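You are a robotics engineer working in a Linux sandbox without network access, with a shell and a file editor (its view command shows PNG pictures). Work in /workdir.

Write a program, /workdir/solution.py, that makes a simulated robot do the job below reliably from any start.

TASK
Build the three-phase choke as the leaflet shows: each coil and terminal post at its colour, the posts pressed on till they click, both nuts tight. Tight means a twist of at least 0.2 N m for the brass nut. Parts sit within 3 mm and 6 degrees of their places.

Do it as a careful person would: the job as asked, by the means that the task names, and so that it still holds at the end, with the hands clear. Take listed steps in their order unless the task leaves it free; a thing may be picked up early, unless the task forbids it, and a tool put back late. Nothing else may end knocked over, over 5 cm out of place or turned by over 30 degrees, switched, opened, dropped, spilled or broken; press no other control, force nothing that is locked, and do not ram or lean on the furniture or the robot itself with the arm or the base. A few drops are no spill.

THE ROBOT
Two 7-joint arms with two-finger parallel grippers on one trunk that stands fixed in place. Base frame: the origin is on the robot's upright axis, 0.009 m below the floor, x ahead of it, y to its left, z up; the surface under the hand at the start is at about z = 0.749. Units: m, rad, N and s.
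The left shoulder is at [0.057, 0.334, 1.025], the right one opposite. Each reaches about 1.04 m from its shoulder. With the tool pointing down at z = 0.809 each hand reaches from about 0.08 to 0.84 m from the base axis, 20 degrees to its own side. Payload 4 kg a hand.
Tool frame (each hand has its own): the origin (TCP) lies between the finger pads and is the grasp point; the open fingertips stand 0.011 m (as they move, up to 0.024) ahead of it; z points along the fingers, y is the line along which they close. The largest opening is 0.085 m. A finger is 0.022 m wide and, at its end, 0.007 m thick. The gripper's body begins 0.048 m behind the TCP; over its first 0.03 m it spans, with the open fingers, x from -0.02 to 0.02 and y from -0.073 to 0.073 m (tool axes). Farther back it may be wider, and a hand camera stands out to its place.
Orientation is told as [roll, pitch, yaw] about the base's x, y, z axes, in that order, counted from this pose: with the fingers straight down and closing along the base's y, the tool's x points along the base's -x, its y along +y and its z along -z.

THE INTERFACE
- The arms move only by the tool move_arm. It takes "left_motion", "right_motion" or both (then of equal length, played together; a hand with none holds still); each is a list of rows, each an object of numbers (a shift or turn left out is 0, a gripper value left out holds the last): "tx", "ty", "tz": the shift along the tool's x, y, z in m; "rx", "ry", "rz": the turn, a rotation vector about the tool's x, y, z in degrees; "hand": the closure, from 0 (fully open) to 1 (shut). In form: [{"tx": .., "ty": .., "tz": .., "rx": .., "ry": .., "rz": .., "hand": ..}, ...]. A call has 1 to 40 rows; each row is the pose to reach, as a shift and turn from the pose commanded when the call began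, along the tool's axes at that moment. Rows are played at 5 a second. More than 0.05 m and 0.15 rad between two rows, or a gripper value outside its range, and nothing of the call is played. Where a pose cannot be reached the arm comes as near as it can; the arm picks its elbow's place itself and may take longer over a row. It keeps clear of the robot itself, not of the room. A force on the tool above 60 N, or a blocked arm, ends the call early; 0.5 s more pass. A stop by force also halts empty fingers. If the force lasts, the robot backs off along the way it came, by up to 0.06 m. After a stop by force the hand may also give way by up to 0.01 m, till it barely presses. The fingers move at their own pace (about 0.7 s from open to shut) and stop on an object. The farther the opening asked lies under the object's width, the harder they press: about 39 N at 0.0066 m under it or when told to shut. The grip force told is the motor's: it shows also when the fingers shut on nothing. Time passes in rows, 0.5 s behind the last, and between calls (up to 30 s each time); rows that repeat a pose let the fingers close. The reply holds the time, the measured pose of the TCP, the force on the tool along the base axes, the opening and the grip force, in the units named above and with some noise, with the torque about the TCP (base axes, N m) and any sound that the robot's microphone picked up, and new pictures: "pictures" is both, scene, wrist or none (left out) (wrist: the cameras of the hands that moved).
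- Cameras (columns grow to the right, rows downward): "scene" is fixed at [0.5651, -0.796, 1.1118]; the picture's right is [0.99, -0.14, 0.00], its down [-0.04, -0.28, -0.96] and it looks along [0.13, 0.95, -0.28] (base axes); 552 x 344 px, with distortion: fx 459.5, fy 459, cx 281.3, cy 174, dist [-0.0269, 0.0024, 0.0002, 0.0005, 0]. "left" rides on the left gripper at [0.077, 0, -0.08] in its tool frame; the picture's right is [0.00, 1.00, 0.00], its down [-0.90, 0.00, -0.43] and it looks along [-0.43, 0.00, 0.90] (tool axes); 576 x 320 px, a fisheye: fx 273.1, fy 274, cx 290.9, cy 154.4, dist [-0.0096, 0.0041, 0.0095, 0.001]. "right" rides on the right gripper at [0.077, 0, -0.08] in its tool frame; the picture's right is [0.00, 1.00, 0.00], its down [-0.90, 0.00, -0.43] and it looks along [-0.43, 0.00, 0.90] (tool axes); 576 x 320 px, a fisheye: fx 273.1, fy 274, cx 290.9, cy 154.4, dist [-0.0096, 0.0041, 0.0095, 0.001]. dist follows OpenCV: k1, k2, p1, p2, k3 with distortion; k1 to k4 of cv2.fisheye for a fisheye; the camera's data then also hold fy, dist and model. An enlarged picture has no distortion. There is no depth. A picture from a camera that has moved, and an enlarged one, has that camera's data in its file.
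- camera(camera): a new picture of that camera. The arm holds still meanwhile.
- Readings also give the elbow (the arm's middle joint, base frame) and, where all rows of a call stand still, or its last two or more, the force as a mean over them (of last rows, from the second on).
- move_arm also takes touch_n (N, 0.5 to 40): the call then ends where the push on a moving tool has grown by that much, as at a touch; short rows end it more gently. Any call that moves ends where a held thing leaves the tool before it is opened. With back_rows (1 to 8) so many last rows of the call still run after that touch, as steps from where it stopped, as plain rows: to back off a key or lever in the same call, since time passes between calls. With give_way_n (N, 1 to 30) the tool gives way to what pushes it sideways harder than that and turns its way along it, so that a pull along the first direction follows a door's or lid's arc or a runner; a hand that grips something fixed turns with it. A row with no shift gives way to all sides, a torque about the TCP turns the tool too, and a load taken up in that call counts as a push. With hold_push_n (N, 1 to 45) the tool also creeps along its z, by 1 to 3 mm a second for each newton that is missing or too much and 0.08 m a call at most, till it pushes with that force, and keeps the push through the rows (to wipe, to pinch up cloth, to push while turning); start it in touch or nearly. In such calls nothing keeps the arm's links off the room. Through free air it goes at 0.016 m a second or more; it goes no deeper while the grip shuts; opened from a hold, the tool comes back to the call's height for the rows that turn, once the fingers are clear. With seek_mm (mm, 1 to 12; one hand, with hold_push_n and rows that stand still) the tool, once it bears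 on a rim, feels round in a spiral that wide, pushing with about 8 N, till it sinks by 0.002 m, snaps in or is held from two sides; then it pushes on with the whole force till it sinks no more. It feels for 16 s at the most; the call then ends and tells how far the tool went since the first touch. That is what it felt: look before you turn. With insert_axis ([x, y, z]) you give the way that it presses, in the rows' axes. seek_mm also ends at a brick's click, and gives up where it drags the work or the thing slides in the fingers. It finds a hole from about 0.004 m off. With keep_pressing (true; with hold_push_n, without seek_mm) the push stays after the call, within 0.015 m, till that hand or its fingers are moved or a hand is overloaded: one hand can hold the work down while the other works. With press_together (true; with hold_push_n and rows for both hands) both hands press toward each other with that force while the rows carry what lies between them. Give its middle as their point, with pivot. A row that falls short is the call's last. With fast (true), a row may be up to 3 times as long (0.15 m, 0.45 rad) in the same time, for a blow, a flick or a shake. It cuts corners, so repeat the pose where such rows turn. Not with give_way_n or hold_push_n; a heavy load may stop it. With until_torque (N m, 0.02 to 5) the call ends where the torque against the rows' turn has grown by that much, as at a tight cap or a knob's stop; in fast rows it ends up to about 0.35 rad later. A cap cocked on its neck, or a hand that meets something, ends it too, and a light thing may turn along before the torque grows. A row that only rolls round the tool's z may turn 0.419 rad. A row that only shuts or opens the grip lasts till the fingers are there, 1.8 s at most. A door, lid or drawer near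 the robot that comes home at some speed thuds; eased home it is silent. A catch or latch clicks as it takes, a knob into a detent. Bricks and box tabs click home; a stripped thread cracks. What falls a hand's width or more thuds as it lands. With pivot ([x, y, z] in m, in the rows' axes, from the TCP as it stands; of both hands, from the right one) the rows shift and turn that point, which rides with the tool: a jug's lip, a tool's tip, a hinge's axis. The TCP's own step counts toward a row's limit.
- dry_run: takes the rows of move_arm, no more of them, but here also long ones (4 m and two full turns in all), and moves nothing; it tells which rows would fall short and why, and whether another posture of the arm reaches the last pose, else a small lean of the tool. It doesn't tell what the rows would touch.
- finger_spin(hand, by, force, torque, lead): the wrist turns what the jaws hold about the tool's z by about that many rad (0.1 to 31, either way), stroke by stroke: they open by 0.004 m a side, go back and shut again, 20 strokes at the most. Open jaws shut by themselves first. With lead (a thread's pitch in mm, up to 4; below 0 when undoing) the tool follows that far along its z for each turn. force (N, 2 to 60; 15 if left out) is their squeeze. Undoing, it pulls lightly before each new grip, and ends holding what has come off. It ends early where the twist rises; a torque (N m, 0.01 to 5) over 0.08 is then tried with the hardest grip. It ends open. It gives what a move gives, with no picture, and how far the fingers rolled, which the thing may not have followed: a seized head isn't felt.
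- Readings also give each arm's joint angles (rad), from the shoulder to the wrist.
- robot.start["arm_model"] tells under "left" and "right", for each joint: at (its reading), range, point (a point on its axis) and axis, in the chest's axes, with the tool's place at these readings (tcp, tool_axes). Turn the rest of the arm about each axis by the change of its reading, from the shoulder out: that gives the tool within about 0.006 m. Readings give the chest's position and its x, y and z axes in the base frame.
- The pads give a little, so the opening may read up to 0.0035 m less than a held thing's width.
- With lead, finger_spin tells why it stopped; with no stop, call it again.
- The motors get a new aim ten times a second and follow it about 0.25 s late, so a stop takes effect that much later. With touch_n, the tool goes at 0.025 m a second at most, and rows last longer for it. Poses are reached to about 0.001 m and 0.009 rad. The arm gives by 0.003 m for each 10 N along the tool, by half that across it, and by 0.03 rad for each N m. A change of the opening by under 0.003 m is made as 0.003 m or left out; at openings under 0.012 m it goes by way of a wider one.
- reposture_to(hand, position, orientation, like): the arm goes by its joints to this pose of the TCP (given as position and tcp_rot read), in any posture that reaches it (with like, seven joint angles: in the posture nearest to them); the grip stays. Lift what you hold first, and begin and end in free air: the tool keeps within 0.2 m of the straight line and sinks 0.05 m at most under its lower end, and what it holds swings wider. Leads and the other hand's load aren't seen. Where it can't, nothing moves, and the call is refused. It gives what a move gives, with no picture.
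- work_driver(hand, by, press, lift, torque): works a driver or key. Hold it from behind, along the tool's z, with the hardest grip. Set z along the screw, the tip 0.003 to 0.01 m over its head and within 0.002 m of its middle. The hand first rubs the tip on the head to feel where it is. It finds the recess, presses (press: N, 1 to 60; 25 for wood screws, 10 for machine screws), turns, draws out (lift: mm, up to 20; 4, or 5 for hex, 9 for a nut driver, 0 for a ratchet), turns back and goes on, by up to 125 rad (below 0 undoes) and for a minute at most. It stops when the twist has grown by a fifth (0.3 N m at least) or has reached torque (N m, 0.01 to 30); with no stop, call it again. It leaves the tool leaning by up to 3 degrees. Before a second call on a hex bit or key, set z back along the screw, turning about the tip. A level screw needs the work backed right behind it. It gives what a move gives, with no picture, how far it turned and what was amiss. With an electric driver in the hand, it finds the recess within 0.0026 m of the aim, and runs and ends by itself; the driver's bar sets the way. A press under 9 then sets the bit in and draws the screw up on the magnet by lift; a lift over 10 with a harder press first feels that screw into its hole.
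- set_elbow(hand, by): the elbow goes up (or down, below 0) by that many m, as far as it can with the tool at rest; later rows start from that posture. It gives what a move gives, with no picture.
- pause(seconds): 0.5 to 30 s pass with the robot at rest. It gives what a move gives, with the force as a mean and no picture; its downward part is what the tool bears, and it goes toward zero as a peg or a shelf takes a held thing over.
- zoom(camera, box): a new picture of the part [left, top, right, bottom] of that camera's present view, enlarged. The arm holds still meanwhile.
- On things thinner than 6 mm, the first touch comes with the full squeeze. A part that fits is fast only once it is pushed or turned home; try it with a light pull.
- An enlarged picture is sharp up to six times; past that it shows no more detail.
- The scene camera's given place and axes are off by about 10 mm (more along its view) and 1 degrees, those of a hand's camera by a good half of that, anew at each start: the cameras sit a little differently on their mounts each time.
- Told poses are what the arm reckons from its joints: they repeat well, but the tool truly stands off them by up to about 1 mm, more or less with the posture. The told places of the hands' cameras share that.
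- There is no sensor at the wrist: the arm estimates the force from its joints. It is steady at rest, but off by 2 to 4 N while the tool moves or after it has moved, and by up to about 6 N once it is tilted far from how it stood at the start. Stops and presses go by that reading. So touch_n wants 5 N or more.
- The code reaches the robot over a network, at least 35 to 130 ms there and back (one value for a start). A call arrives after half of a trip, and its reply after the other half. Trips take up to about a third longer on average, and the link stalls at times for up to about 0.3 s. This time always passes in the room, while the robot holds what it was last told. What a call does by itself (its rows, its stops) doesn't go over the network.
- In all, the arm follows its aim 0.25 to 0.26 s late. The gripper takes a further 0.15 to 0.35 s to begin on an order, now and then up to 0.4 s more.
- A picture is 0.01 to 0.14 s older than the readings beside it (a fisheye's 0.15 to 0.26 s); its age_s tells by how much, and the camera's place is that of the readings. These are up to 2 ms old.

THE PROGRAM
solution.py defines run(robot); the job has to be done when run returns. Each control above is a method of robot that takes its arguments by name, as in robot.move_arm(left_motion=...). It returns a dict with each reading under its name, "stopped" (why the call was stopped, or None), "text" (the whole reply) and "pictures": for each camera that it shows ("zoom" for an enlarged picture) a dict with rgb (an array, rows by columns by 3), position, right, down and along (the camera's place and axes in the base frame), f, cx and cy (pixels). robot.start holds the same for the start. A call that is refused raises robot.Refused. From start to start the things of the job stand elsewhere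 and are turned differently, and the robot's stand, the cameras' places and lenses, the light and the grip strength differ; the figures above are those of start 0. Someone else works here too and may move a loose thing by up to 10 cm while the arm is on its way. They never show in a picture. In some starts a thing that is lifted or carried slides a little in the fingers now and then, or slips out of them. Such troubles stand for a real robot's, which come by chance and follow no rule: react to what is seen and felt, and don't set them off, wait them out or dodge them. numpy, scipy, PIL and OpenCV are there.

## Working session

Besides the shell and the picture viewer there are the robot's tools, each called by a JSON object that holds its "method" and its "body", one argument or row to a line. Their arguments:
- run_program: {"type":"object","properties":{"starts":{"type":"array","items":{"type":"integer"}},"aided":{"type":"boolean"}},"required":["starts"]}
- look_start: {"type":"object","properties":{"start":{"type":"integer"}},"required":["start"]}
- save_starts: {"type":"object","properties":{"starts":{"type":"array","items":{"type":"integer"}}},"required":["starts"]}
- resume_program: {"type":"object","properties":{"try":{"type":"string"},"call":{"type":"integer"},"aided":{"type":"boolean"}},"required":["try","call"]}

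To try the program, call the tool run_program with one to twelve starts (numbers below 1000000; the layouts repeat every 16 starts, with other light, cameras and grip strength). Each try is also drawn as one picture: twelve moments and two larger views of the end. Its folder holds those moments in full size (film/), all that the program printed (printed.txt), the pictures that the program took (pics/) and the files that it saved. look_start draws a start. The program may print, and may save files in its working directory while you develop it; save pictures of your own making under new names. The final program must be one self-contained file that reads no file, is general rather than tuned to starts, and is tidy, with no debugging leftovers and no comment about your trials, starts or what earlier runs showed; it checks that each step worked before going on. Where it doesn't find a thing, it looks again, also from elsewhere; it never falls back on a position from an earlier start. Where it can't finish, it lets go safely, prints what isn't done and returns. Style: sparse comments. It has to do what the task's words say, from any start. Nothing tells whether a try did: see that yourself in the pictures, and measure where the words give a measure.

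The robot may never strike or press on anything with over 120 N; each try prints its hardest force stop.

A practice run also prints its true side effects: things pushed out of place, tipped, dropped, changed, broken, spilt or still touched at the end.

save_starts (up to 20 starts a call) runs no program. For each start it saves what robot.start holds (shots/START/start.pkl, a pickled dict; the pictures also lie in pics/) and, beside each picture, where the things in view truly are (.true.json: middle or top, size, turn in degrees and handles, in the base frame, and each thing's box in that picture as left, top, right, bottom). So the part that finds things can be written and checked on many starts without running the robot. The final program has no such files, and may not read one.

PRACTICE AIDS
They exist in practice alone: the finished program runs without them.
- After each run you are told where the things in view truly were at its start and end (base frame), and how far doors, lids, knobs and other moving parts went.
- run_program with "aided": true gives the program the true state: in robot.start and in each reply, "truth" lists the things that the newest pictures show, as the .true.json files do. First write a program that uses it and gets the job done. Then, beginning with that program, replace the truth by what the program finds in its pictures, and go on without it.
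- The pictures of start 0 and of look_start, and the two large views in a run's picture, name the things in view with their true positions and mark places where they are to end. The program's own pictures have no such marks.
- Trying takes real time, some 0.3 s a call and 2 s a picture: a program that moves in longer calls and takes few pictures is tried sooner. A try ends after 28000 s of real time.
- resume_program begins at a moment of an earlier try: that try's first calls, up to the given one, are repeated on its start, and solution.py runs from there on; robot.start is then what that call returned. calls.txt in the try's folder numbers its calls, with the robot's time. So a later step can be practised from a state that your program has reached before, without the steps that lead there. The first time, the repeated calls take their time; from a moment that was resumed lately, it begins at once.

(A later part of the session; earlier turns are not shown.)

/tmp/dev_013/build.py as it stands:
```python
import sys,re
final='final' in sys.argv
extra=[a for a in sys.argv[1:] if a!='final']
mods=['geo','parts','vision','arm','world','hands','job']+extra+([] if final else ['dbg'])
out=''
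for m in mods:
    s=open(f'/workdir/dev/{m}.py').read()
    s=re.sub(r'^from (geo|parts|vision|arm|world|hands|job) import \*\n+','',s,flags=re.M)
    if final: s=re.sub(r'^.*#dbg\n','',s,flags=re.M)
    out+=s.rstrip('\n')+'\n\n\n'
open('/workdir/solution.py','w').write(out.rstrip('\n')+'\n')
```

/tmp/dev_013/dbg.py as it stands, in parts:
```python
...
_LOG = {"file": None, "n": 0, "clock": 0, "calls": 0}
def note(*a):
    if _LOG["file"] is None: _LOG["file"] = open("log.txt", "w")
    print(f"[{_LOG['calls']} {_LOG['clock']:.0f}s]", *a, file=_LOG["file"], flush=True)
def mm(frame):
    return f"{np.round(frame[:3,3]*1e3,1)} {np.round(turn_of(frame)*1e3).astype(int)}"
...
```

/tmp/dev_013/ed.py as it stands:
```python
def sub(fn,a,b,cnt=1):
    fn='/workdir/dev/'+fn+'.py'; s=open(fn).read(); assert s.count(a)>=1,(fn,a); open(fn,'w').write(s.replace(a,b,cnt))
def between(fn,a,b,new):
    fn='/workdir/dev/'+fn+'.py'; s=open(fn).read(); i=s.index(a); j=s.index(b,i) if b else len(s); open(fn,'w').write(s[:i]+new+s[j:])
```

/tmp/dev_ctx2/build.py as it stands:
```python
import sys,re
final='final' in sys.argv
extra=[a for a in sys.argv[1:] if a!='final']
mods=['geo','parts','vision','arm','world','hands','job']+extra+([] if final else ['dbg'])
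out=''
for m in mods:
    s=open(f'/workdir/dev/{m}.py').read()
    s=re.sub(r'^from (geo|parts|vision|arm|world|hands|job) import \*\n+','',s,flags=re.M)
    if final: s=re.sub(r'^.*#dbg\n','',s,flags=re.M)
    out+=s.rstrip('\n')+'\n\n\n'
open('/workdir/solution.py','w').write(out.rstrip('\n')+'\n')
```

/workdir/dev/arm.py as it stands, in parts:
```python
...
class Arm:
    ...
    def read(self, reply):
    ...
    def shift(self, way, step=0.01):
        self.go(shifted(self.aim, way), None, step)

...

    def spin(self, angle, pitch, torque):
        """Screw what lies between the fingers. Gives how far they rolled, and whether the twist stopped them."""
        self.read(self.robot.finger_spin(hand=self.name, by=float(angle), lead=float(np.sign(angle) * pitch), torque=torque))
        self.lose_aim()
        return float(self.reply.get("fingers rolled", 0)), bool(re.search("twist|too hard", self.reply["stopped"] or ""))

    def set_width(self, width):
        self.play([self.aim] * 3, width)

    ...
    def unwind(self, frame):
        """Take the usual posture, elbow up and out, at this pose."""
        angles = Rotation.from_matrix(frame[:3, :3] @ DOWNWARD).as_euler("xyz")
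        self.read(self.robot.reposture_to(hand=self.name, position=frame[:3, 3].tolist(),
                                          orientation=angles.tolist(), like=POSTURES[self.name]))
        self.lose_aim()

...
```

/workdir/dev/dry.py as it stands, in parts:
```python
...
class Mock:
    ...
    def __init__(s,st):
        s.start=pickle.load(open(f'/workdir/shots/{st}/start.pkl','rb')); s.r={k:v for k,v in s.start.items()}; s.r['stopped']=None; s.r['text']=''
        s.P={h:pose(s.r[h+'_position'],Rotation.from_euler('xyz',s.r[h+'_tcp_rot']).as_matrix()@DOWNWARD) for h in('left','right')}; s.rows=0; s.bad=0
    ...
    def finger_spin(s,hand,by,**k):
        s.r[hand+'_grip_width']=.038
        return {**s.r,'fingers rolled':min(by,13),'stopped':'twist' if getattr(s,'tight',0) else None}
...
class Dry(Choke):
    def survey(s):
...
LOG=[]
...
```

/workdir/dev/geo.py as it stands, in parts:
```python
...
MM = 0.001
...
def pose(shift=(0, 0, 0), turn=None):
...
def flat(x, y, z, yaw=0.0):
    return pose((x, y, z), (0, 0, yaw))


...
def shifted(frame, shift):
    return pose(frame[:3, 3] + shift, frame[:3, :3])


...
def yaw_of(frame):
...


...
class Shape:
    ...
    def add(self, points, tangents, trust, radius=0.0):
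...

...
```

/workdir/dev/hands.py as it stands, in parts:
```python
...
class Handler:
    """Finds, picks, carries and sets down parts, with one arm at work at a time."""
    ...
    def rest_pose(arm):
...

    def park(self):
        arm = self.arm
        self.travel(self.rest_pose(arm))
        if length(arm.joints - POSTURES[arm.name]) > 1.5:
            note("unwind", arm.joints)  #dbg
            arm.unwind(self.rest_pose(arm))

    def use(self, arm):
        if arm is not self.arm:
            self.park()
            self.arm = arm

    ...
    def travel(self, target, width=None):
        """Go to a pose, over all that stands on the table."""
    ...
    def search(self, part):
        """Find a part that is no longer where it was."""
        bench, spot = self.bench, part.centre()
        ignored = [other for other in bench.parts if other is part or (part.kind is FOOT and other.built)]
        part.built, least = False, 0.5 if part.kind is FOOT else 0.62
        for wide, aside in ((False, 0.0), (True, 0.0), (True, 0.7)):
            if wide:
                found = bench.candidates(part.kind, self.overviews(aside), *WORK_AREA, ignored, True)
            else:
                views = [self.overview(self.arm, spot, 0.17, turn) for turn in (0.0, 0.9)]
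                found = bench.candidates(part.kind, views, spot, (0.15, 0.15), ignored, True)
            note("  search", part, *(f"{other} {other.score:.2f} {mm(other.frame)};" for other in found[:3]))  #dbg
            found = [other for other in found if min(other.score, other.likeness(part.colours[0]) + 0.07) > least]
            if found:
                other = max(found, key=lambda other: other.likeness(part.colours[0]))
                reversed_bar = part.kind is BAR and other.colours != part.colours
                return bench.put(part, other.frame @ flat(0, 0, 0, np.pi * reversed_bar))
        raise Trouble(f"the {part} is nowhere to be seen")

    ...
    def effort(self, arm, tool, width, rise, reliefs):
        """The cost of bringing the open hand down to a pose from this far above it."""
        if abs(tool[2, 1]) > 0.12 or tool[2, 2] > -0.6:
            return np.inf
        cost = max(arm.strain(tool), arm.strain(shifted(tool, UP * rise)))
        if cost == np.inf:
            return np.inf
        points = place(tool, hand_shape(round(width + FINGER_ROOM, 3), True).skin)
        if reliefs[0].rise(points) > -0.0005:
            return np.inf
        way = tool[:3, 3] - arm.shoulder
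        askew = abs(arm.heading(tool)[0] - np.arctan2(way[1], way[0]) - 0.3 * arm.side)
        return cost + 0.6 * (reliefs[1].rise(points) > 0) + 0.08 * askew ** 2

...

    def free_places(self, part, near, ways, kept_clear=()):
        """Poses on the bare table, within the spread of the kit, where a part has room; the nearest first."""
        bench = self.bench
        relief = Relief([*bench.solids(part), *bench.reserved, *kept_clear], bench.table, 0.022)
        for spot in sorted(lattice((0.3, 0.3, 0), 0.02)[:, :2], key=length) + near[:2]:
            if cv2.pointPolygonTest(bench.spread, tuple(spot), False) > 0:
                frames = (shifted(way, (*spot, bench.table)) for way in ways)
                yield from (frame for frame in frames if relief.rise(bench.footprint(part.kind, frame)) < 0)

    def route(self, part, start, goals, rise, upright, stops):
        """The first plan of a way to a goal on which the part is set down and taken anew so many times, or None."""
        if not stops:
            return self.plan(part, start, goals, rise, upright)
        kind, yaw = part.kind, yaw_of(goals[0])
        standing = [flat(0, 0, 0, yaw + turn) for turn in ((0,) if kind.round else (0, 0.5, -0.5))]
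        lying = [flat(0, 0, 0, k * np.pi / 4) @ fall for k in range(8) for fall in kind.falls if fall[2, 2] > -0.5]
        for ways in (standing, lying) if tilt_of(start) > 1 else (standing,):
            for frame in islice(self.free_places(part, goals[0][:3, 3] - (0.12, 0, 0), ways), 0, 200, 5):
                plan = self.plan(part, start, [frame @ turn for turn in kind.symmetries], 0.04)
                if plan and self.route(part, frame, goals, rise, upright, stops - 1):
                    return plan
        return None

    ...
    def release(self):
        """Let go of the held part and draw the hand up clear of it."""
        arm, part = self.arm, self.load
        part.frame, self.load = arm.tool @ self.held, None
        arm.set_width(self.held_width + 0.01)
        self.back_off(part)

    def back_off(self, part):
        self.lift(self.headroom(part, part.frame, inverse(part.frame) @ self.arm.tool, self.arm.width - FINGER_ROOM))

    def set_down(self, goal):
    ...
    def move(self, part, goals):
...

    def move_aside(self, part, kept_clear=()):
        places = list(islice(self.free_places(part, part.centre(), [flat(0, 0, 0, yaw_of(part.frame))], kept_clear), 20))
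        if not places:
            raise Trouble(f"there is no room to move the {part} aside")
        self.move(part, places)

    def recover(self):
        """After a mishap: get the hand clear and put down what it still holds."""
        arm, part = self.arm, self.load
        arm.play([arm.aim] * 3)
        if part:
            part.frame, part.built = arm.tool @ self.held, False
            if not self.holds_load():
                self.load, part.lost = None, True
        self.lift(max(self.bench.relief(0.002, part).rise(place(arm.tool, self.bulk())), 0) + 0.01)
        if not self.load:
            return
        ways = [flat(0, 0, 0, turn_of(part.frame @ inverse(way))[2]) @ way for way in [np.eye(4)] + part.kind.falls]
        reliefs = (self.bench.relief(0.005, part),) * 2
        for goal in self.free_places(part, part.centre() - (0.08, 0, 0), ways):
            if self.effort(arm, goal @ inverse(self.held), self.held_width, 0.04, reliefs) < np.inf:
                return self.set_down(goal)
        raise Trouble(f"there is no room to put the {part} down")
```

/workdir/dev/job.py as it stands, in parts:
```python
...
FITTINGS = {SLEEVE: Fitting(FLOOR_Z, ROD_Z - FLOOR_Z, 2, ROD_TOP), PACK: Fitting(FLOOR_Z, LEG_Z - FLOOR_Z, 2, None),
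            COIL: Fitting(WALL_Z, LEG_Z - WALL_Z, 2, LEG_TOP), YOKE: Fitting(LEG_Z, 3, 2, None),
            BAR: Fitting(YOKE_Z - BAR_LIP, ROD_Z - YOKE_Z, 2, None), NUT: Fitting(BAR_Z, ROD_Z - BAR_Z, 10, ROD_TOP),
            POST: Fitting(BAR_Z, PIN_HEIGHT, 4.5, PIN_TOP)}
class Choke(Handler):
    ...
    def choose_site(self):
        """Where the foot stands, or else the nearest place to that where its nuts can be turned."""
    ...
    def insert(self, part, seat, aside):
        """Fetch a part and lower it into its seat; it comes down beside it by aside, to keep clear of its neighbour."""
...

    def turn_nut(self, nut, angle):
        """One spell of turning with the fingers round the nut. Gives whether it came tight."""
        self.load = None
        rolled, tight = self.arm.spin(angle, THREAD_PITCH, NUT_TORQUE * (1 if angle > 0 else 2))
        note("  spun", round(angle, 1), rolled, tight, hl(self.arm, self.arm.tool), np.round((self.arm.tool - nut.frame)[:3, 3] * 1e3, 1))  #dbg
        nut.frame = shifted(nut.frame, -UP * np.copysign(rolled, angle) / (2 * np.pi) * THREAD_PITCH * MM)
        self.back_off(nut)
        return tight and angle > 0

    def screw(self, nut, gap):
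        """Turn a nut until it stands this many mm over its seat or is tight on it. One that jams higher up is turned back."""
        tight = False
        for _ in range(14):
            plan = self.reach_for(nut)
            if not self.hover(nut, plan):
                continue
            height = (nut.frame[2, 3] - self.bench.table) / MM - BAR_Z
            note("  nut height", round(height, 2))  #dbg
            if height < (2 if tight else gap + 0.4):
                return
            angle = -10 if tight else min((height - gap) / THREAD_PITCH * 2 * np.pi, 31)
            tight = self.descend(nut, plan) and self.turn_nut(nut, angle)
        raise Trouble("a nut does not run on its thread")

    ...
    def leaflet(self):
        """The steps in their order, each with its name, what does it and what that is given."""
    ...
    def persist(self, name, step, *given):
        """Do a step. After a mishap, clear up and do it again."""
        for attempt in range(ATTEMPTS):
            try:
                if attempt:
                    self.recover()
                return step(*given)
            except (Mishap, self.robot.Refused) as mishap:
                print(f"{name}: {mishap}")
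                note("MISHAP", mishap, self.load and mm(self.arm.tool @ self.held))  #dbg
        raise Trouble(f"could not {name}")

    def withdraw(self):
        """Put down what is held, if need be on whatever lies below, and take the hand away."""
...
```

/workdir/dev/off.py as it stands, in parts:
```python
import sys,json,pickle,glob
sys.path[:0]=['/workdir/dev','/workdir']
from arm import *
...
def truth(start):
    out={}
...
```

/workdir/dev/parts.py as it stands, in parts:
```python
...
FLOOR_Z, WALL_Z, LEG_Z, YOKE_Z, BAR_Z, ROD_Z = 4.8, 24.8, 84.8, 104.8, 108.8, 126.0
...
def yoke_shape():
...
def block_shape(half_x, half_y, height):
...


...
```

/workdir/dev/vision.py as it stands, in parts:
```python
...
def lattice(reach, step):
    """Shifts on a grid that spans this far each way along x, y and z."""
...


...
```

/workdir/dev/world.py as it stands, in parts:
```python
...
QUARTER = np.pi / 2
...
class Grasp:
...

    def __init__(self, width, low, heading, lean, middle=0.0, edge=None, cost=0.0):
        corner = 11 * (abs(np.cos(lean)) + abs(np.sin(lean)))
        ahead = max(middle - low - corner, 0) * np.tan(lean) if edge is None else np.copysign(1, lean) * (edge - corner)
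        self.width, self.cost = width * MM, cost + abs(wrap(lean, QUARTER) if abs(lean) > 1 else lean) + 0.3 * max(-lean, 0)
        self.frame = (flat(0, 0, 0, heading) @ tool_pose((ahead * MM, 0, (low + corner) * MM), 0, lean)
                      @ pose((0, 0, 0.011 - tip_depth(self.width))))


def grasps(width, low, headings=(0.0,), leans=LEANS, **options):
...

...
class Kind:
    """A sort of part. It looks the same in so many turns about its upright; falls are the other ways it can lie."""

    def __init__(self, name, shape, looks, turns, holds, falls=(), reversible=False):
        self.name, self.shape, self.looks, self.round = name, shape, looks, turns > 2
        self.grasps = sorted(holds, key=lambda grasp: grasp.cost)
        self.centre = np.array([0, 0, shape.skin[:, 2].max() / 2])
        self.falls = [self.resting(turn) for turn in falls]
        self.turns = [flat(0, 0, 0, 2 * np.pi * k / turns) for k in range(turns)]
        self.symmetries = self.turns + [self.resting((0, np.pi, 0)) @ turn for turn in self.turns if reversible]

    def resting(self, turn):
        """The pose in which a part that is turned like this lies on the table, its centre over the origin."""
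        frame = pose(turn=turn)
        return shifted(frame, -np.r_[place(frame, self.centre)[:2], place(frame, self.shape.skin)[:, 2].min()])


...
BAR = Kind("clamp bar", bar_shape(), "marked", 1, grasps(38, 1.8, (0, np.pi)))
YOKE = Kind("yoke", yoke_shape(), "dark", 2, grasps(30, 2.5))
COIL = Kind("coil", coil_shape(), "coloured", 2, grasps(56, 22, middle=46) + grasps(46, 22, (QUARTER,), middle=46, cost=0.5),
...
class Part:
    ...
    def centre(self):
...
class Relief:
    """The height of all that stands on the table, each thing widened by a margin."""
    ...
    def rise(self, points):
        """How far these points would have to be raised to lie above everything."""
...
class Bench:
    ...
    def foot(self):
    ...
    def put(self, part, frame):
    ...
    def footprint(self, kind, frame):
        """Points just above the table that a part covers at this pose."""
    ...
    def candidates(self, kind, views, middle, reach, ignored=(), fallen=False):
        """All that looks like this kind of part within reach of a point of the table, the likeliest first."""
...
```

```bash
cd /workdir && python3 - <<'E'
import sys; sys.path.insert(0,'dev')
from off import truth
for s in range(16): print(s,[t['centre'] for t in truth(s) if 'choke foot' in t['name']][0],end='; ')
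E
python3 - <<'E'
import sys; sys.path.insert(0,'/workdir/dev')
from ed import *
between('hands','''    def park(self):''','''    def use(''','''    def park(self):
        self.travel(self.rest_pose(self.arm))

''')
sub('job','''                if attempt:
                    self.recover()
''','''                if attempt:
                    self.recover()
                if attempt == 3:
                    self.park()
                    self.arm.unwind(self.rest_pose(self.arm))
''')
sub('arm','''    def spin(self, angle, pitch, torque):''','''    def spin(self, angle, pitch, torque, force):''')
sub('arm','''        self.read(self.robot.finger_spin(hand=self.name, by=float(angle), lead=float(np.sign(angle) * pitch), torque=torque))''',
'''        lead = float(np.copysign(pitch, angle))
        self.read(self.robot.finger_spin(hand=self.name, by=float(angle), lead=lead, torque=torque, force=force))''')
sub('job','''    def turn_nut(self, nut, angle):''','''    def turn_nut(self, nut, angle, force=15):''')
sub('job','''NUT_TORQUE * (1 if angle > 0 else 2))''','''NUT_TORQUE * (1 if angle > 0 else 2), force)''')
sub('job','''self.turn_nut(nut, angle)
        raise''','''self.turn_nut(nut, angle, 35 if tight or gap < 0 else 15)
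        raise''')
between('hands','''    def free_places(''','''    def route(''','''    def free_places(self, part, near, ways, kept_clear=()):
        """Poses on the bare table, within the spread of the kit, where a part has room; roomy and near ones first."""
        bench = self.bench
        spots = [spot for spot in sorted(lattice((0.3, 0.3, 0), 0.02)[:, :2], key=length) + near[:2]
                 if cv2.pointPolygonTest(bench.spread, tuple(spot), False) > 0]
        reserved = Relief([*bench.reserved, *kept_clear], bench.table, 0.02)
        for margin in (0.022, 0.008):
            relief = bench.relief(margin, part)
            for spot, way in product(spots, ways):
                frame = shifted(way, (*spot, bench.table))
                covered = bench.footprint(part.kind, frame)
                if relief.rise(covered) < 0 and reserved.rise(covered) < 0:
                    yield frame

''')
between('hands','''    def move_aside(''','''    def recover(''','''    def move_aside(self, part, kept_clear=()):
        ways = [flat(0, 0, 0, yaw_of(part.frame) + turn) for turn in (0, 0.25, -0.25)]
        places = list(islice(self.free_places(part, part.centre(), ways, kept_clear), 24))
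        if places:
            self.move(part, places)

''')
sub('hands','''        if abs(tool[2, 1]) > 0.12 or tool[2, 2] > -0.6:''','''        if tool[2, 2] > -0.6:''')
sub('hands','''        return cost + 0.6 * (reliefs[1]''','''        return cost + 3 * abs(tool[2, 1]) + 0.6 * (reliefs[1]''')
sub('hands','''[frame @ turn for turn in kind.symmetries], 0.04)''','''[frame @ turn for turn in kind.symmetries + kind.brinks], 0.04)''')
sub('hands','''        arm.set_width(self.held_width + 0.01)
        self.back_off(part)
''','''        arm.set_width(self.held_width + 0.01)
        if abs(arm.tool[2, 1]) > 0.5:
            arm.shift(-0.02 * arm.tool[:3, 2], 0.004)
            part.lost = True
        self.back_off(part)
''')
sub('world','''def __init__(self, width, low, heading, lean, middle=0.0, edge=None, cost=0.0):''','''def __init__(self, width, low, heading, lean, middle=0.0, edge=None, cost=0.0, base=np.eye(4)):''')
sub('world','''self.frame = (flat(0, 0, 0, heading)''','''self.frame = (base @ flat(0, 0, 0, heading)''')
sub('world','''falls=(), reversible=False):''','''falls=(), reversible=False, brinks=()):''')
sub('world','''for turn in self.turns if reversible]
''','''for turn in self.turns if reversible]
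        self.brinks = [self.resting(brink) @ turn for brink in brinks for turn in self.symmetries]
''')
sub('world','''    """A sort of part. It looks the same in so many turns about its upright; falls are the other ways it can lie."""''',
'''    """A sort of part. It looks the same in so many turns about its upright.

    Falls are the other ways it can lie; brinks are tilts from which it drops back upright.
    """''')
sub('world','''YOKE = Kind("yoke", yoke_shape(), "dark", 2, grasps(30, 2.5))''','''YOKE = Kind("yoke", yoke_shape(), "dark", 2, grasps(30, 2.5) + grasps(20, 19, base=pose((0, -0.015, 0.01), (-QUARTER, 0, 0))),
            [(QUARTER, 0, 0)], True, [(0.8, 0, 0), (-0.8, 0, 0)])''')
E
cat > dev/fuzz.py <<'E'
"""python3 dev/fuzz.py seed0 n : dry runs in which one part lies fallen at a random free place when its turn comes."""
import sys; sys.path.insert(0,'/workdir/dev')
from dry import *
import dry
def search(s,p):
    k=p.kind; up=p.frame[2,2]>0; c=p.centre(); s.bench.put(p,shifted(flat(0,0,0,yaw_of(p.frame)),(*c[:2],s.bench.table)))
Dry.search=search
only=sys.argv[3] if len(sys.argv)>3 and sys.argv[3]!='-v' else ''
for seed in range(int(sys.argv[1]),int(sys.argv[1])+int(sys.argv[2])):
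    rng=np.random.default_rng(seed); st=int(rng.integers(1,16)); m=Mock(st); c=Dry(m); m.c=c; c.st=st; c.survey(); b=c.bench
    b.foot.frame=c.choose_site(); b.reserved=[(block_shape(113, 68, ROD_Z), b.foot.frame)]
    steps=[s for s in c.leaflet() if s[1]==c.build_in]; k=rng.choice([i for i,s in enumerate(steps) if s[2].kind.falls and only in s[2].kind.name])
    for s in steps[:k]:
        a=(list(s[3:])+[0,0,0])[:3]; s[2].frame=b.foot.frame@flat(a[0]*MM,a[1]*MM,FITTINGS[s[2].kind].seat*MM,a[2]); s[2].built=True
    p=steps[k][2]; rel=b.relief(.002,p); j=rng.integers(len(p.kind.falls))
    while 1:
        u=rng.uniform(0,.7); xy=(1-u)*p.frame[:2,3]+u*b.foot.frame[:2,3]+rng.normal(0,.05,2)
        f=shifted(flat(0,0,0,rng.uniform(0,6.28))@p.kind.falls[j],(*xy,b.table))
        if rel.rise(b.footprint(p.kind,f))<0: break
    p.frame=f; LOG.clear(); t=time.time()
    try: steps[k][1](*steps[k][2:])
    except Trouble as e: LOG.append('TROUBLE '+str(e))
    print(seed,st,p.kind.name,j,np.round(xy,2),f'ax{np.degrees(np.arctan2(f[1,2],f[0,2])):.0f} {time.time()-t:.0f}s:',' | '.join(l for k,l in enumerate(LOG) if not(k and l==LOG[k-1] and 'UNR' in l))[:160 if not V else 9999],flush=True)
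E
python3 dev/build.py; (timeout 550 python3 dev/fuzz.py 0 20 > /tmp/a.txt 2>&1 & timeout 550 python3 dev/fuzz.py 20 20 > /tmp/b.txt 2>&1; wait); cat /tmp/a.txt /tmp/b.txt
```

```text
0 [0.75, 0.01, 0.812]; 1 [0.687, -0.032, 0.799]; 2 [0.591, -0.009, 0.804]; 3 [0.649, -0.009, 0.798]; 4 [0.602, 0.0, 0.801]; 5 [0.626, -0.058, 0.797]; 6 [0.615, 0.066, 0.806]; 7 [0.606, -0.002, 0.805]; 8 [0.666, -0.007, 0.795]; 9 [0.63, 0.016, 0.801]; 10 [0.652, 0.034, 0.794]; 11 [0.639, 0.0, 0.794]; 12 [0.62, 0.032, 0.812]; 13 [0.687, 0.082, 0.802]; 14 [0.614, 0.088, 0.793]; 15 [0.629, -0.019, 0.812]; 0 13 yoke 0 [ 0.85 -0.08] ax-157 4s: yyoke RELAY L2.04 | yyoke RELAY R2.63 | yyoke L0.43
1 8 coil 1 [ 0.62 -0.15] ax101 1s: bcoil RELAY R1.21 | bcoil R0.48
2 13 pack 0 [0.84 0.21] ax83 13s: TROUBLE the pack is out of reach
3 13 sleeve 0 [0.87 0.02] ax70 1s: sslee RELAY R2.26 | sslee R0.7
4 11 post 0 [0.52 0.2 ] ax-46 4s: bpost RELAY L1.5 | bpost RELAY L2.01 | UNREACH blue post | bpost R0.22
5 11 post 0 [0.54 0.06] ax18 3s: rpost RELAY R1.2 | rpost RELAY L1.93 | rpost L0.08
6 7 coil 1 [ 0.61 -0.16] ax119 1s: bcoil RELAY R1.21 | bcoil R0.57
7 15 yoke 0 [ 0.66 -0.14] ax-77 7s: TROUBLE the yoke is out of reach
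8 11 pack 0 [0.8  0.13] ax-58 5s: TROUBLE the pack is out of reach
9 7 post 0 [0.46 0.11] ax-102 1s: ypost RELAY L2.06 | ypost L0.13
10 12 post 0 [0.43 0.25] ax-175 1s: bpost RELAY R2.09 | bpost R0.12
11 3 sleeve 0 [ 0.8 -0.1] ax-34 1s: sslee RELAY R2.44 | sslee R0.32
12 10 pack 0 [0.8  0.18] ax-62 13s: TROUBLE the pack is out of reach
13 14 post 0 [0.48 0.09] ax89 1s: ypost RELAY L1.55 | UNREACH yellow post | ypost L0.13
14 3 post 0 [ 0.43 -0.12] ax-129 1s: rpost RELAY L1.96 | rpost L0.1
15 14 nut 1 [0.53 0.26] ax53 6s: nnut RELAY L1.5 | nnut RELAY L1.52 | UNREACH nut | nnut L0.0
16 9 coil 1 [ 0.57 -0.13] ax-111 1s: bcoil RELAY R1.76 | bcoil L0.58
17 12 post 0 [0.42 0.02] ax77 1s: rpost RELAY L1.54 | rpost L0.08
18 14 coil 0 [0.41 0.07] ax113 1s: rcoil RELAY R1.82 | rcoil L0.57
19 9 coil 0 [ 0.53 -0.25] ax143 1s: rcoil RELAY R1.51 | rcoil L0.48
20 14 pack 0 [0.78 0.19] ax133 2s: ppack RELAY L2.49 | ppack RELAY R1.06 | ppack L0.7
21 5 nut 0 [0.71 0.04] ax-7 8s: TROUBLE the nut is out of reach
22 12 coil 1 [ 0.48 -0.2 ] ax37 1s: rcoil RELAY L1.75 | rcoil L0.47
23 1 nut 0 [0.39 0.19] ax-53 1s: nnut RELAY R1.6 | nnut L0.35
24 6 pack 0 [0.79 0.21] ax-180 1s: ppack RELAY L2.38 | ppack L0.61
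25 8 pack 0 [0.84 0.07] ax179 1s: ppack RELAY R2.68 | ppack R0.18
26 13 coil 1 [ 0.56 -0.06] ax-55 6s: move red post [40. 80.  0.] [0 0 0] | rpost L0.0 | ycoil RELAY R2.07 | ycoil L0.66
27 1 nut 0 [0.46 0.21] ax-76 1s: nnut RELAY R1.7 | nnut L0.35
28 10 post 0 [0.57 0.02] ax18 3s: rpost RELAY R1.21 | rpost RELAY L1.93 | rpost L0.06
29 15 sleeve 0 [0.86 0.  ] ax-86 9s: TROUBLE the sleeve is out of reach
30 2 pack 0 [0.79 0.02] ax-10 2s: ppack RELAY L1.03 | ppack RELAY L1.39 | ppack L0.62
31 9 post 0 [0.48 0.12] ax-116 1s: ypost RELAY L1.89 | ypost L0.09
32 14 pack 0 [0.73 0.16] ax113 2s: ppack RELAY L1.35 | ppack RELAY L1.58 | ppack L0.08
33 14 coil 0 [ 0.61 -0.06] ax39 1s: ycoil RELAY L1.64 | ycoil L0.57
34 1 sleeve 0 [0.76 0.02] ax-86 1s: sslee RELAY R2.65 | sslee L0.58
35 2 pack 0 [0.92 0.14] ax151 1s: ppack RELAY L2.1 | ppack L0.62
36 6 pack 0 [0.54 0.32] ax-150 1s: ppack RELAY R2.96 | ppack L0.11
37 3 nut 1 [0.62 0.23] ax162 6s: nnut RELAY L2.69 | nnut RELAY R1.72 | UNREACH nut | nnut L0.1
38 4 coil 0 [ 0.65 -0.14] ax84 6s: move blue coil [  -9.4 -101.5    0. ] [0 0 0] | bcoil R0.46 | ycoil RELAY R1.87 | UNREACH yellow coil | ycoil L0.62
39 15 coil 0 [ 0.61 -0.28] ax-165 8s: TROUBLE the blue coil is out of reach
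```

```bash
cd /workdir && cat >> dev/dbg.py <<'E'
def dump(part, bench, views):
    import pickle
    state = dict(index=bench.parts.index(part), table=bench.table, holders={k.name: v[1] for k, v in bench.holders.items()}, spread=bench.spread,
                 parts=[(p.kind.name, p.frame, p.chromas, p.colours, p.built) for p in bench.parts],
                 views=[(v.f, v.centre, v.tool, v.camera, v.width) for v in views])
    pickle.dump(state, open(f"search{_LOG['calls']:04d}.pkl", "wb"))
E
cat > dev/fault.py <<'E'
_F = {"rows": None, "done": set(), "rng": None, "choke": None}
_P = {"sleeve": .6, "pack": .45, "coil": .5, "yoke": .8, "clamp bar": .6, "nut": .6, "post": .6, "foot": 0}
_play, _grip, _persist = Arm.play, Handler.grip, Choke.persist
def _g(self, part, plan):
    ok = _grip(self, part, plan)
    _F["choke"], _F["rows"] = self, None
    if _F["rng"] is None: _F["rng"] = np.random.default_rng(int(self.bench.table * 1e9) % 2**31)
    if ok and id(part) not in _F["done"] and not part.built:
        _F["done"].add(id(part))
        if _F["rng"].random() < _P[part.kind.name]: _F["rows"] = int(_F["rng"].integers(4, 28))
    return ok
def _p(self, frames, width=None, **o):
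    c = _F["choke"]
    if _F["rows"] is not None and c.load:
        if _F["rows"] <= len(frames):
            k, _F["rows"] = _F["rows"], None
            _play(self, frames[:k], width, **o)
            note("FAULT", c.load, mm(self.tool @ c.held))
            _play(self, [self.aim], c.held_width + .008); _play(self, [self.aim] * 2, max(c.held_width - .012, 0))
            return "the held thing left the tool (injected)"
        _F["rows"] -= len(frames)
    return _play(self, frames, width, **o)
def _s(self, name, *a):
    try: return _persist(self, name, *a)
    except Trouble as t:
        note("FAULT unmended", name, t); print("UNMENDED", name, t)
        with suppress(Trouble): self.withdraw()
Arm.play, Handler.grip, Choke.persist, Choke.tighten = _p, _g, _s, lambda s, n: None
def print(*a, **k):
    import builtins
    if "file" in k or not re.search("injected|is not where", str(a)): builtins.print(*a, **k)
E
python3 - <<'E'
import sys; sys.path.insert(0,'/workdir/dev')
from ed import *
sub('hands','''                found = bench.candidates(part.kind, views, spot''','''                dump(part, bench, views)  #dbg
                found = bench.candidates(part.kind, views, spot''')
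E
python3 dev/build.py fault && python3 -c "import solution"
```

```text
(no output)
```

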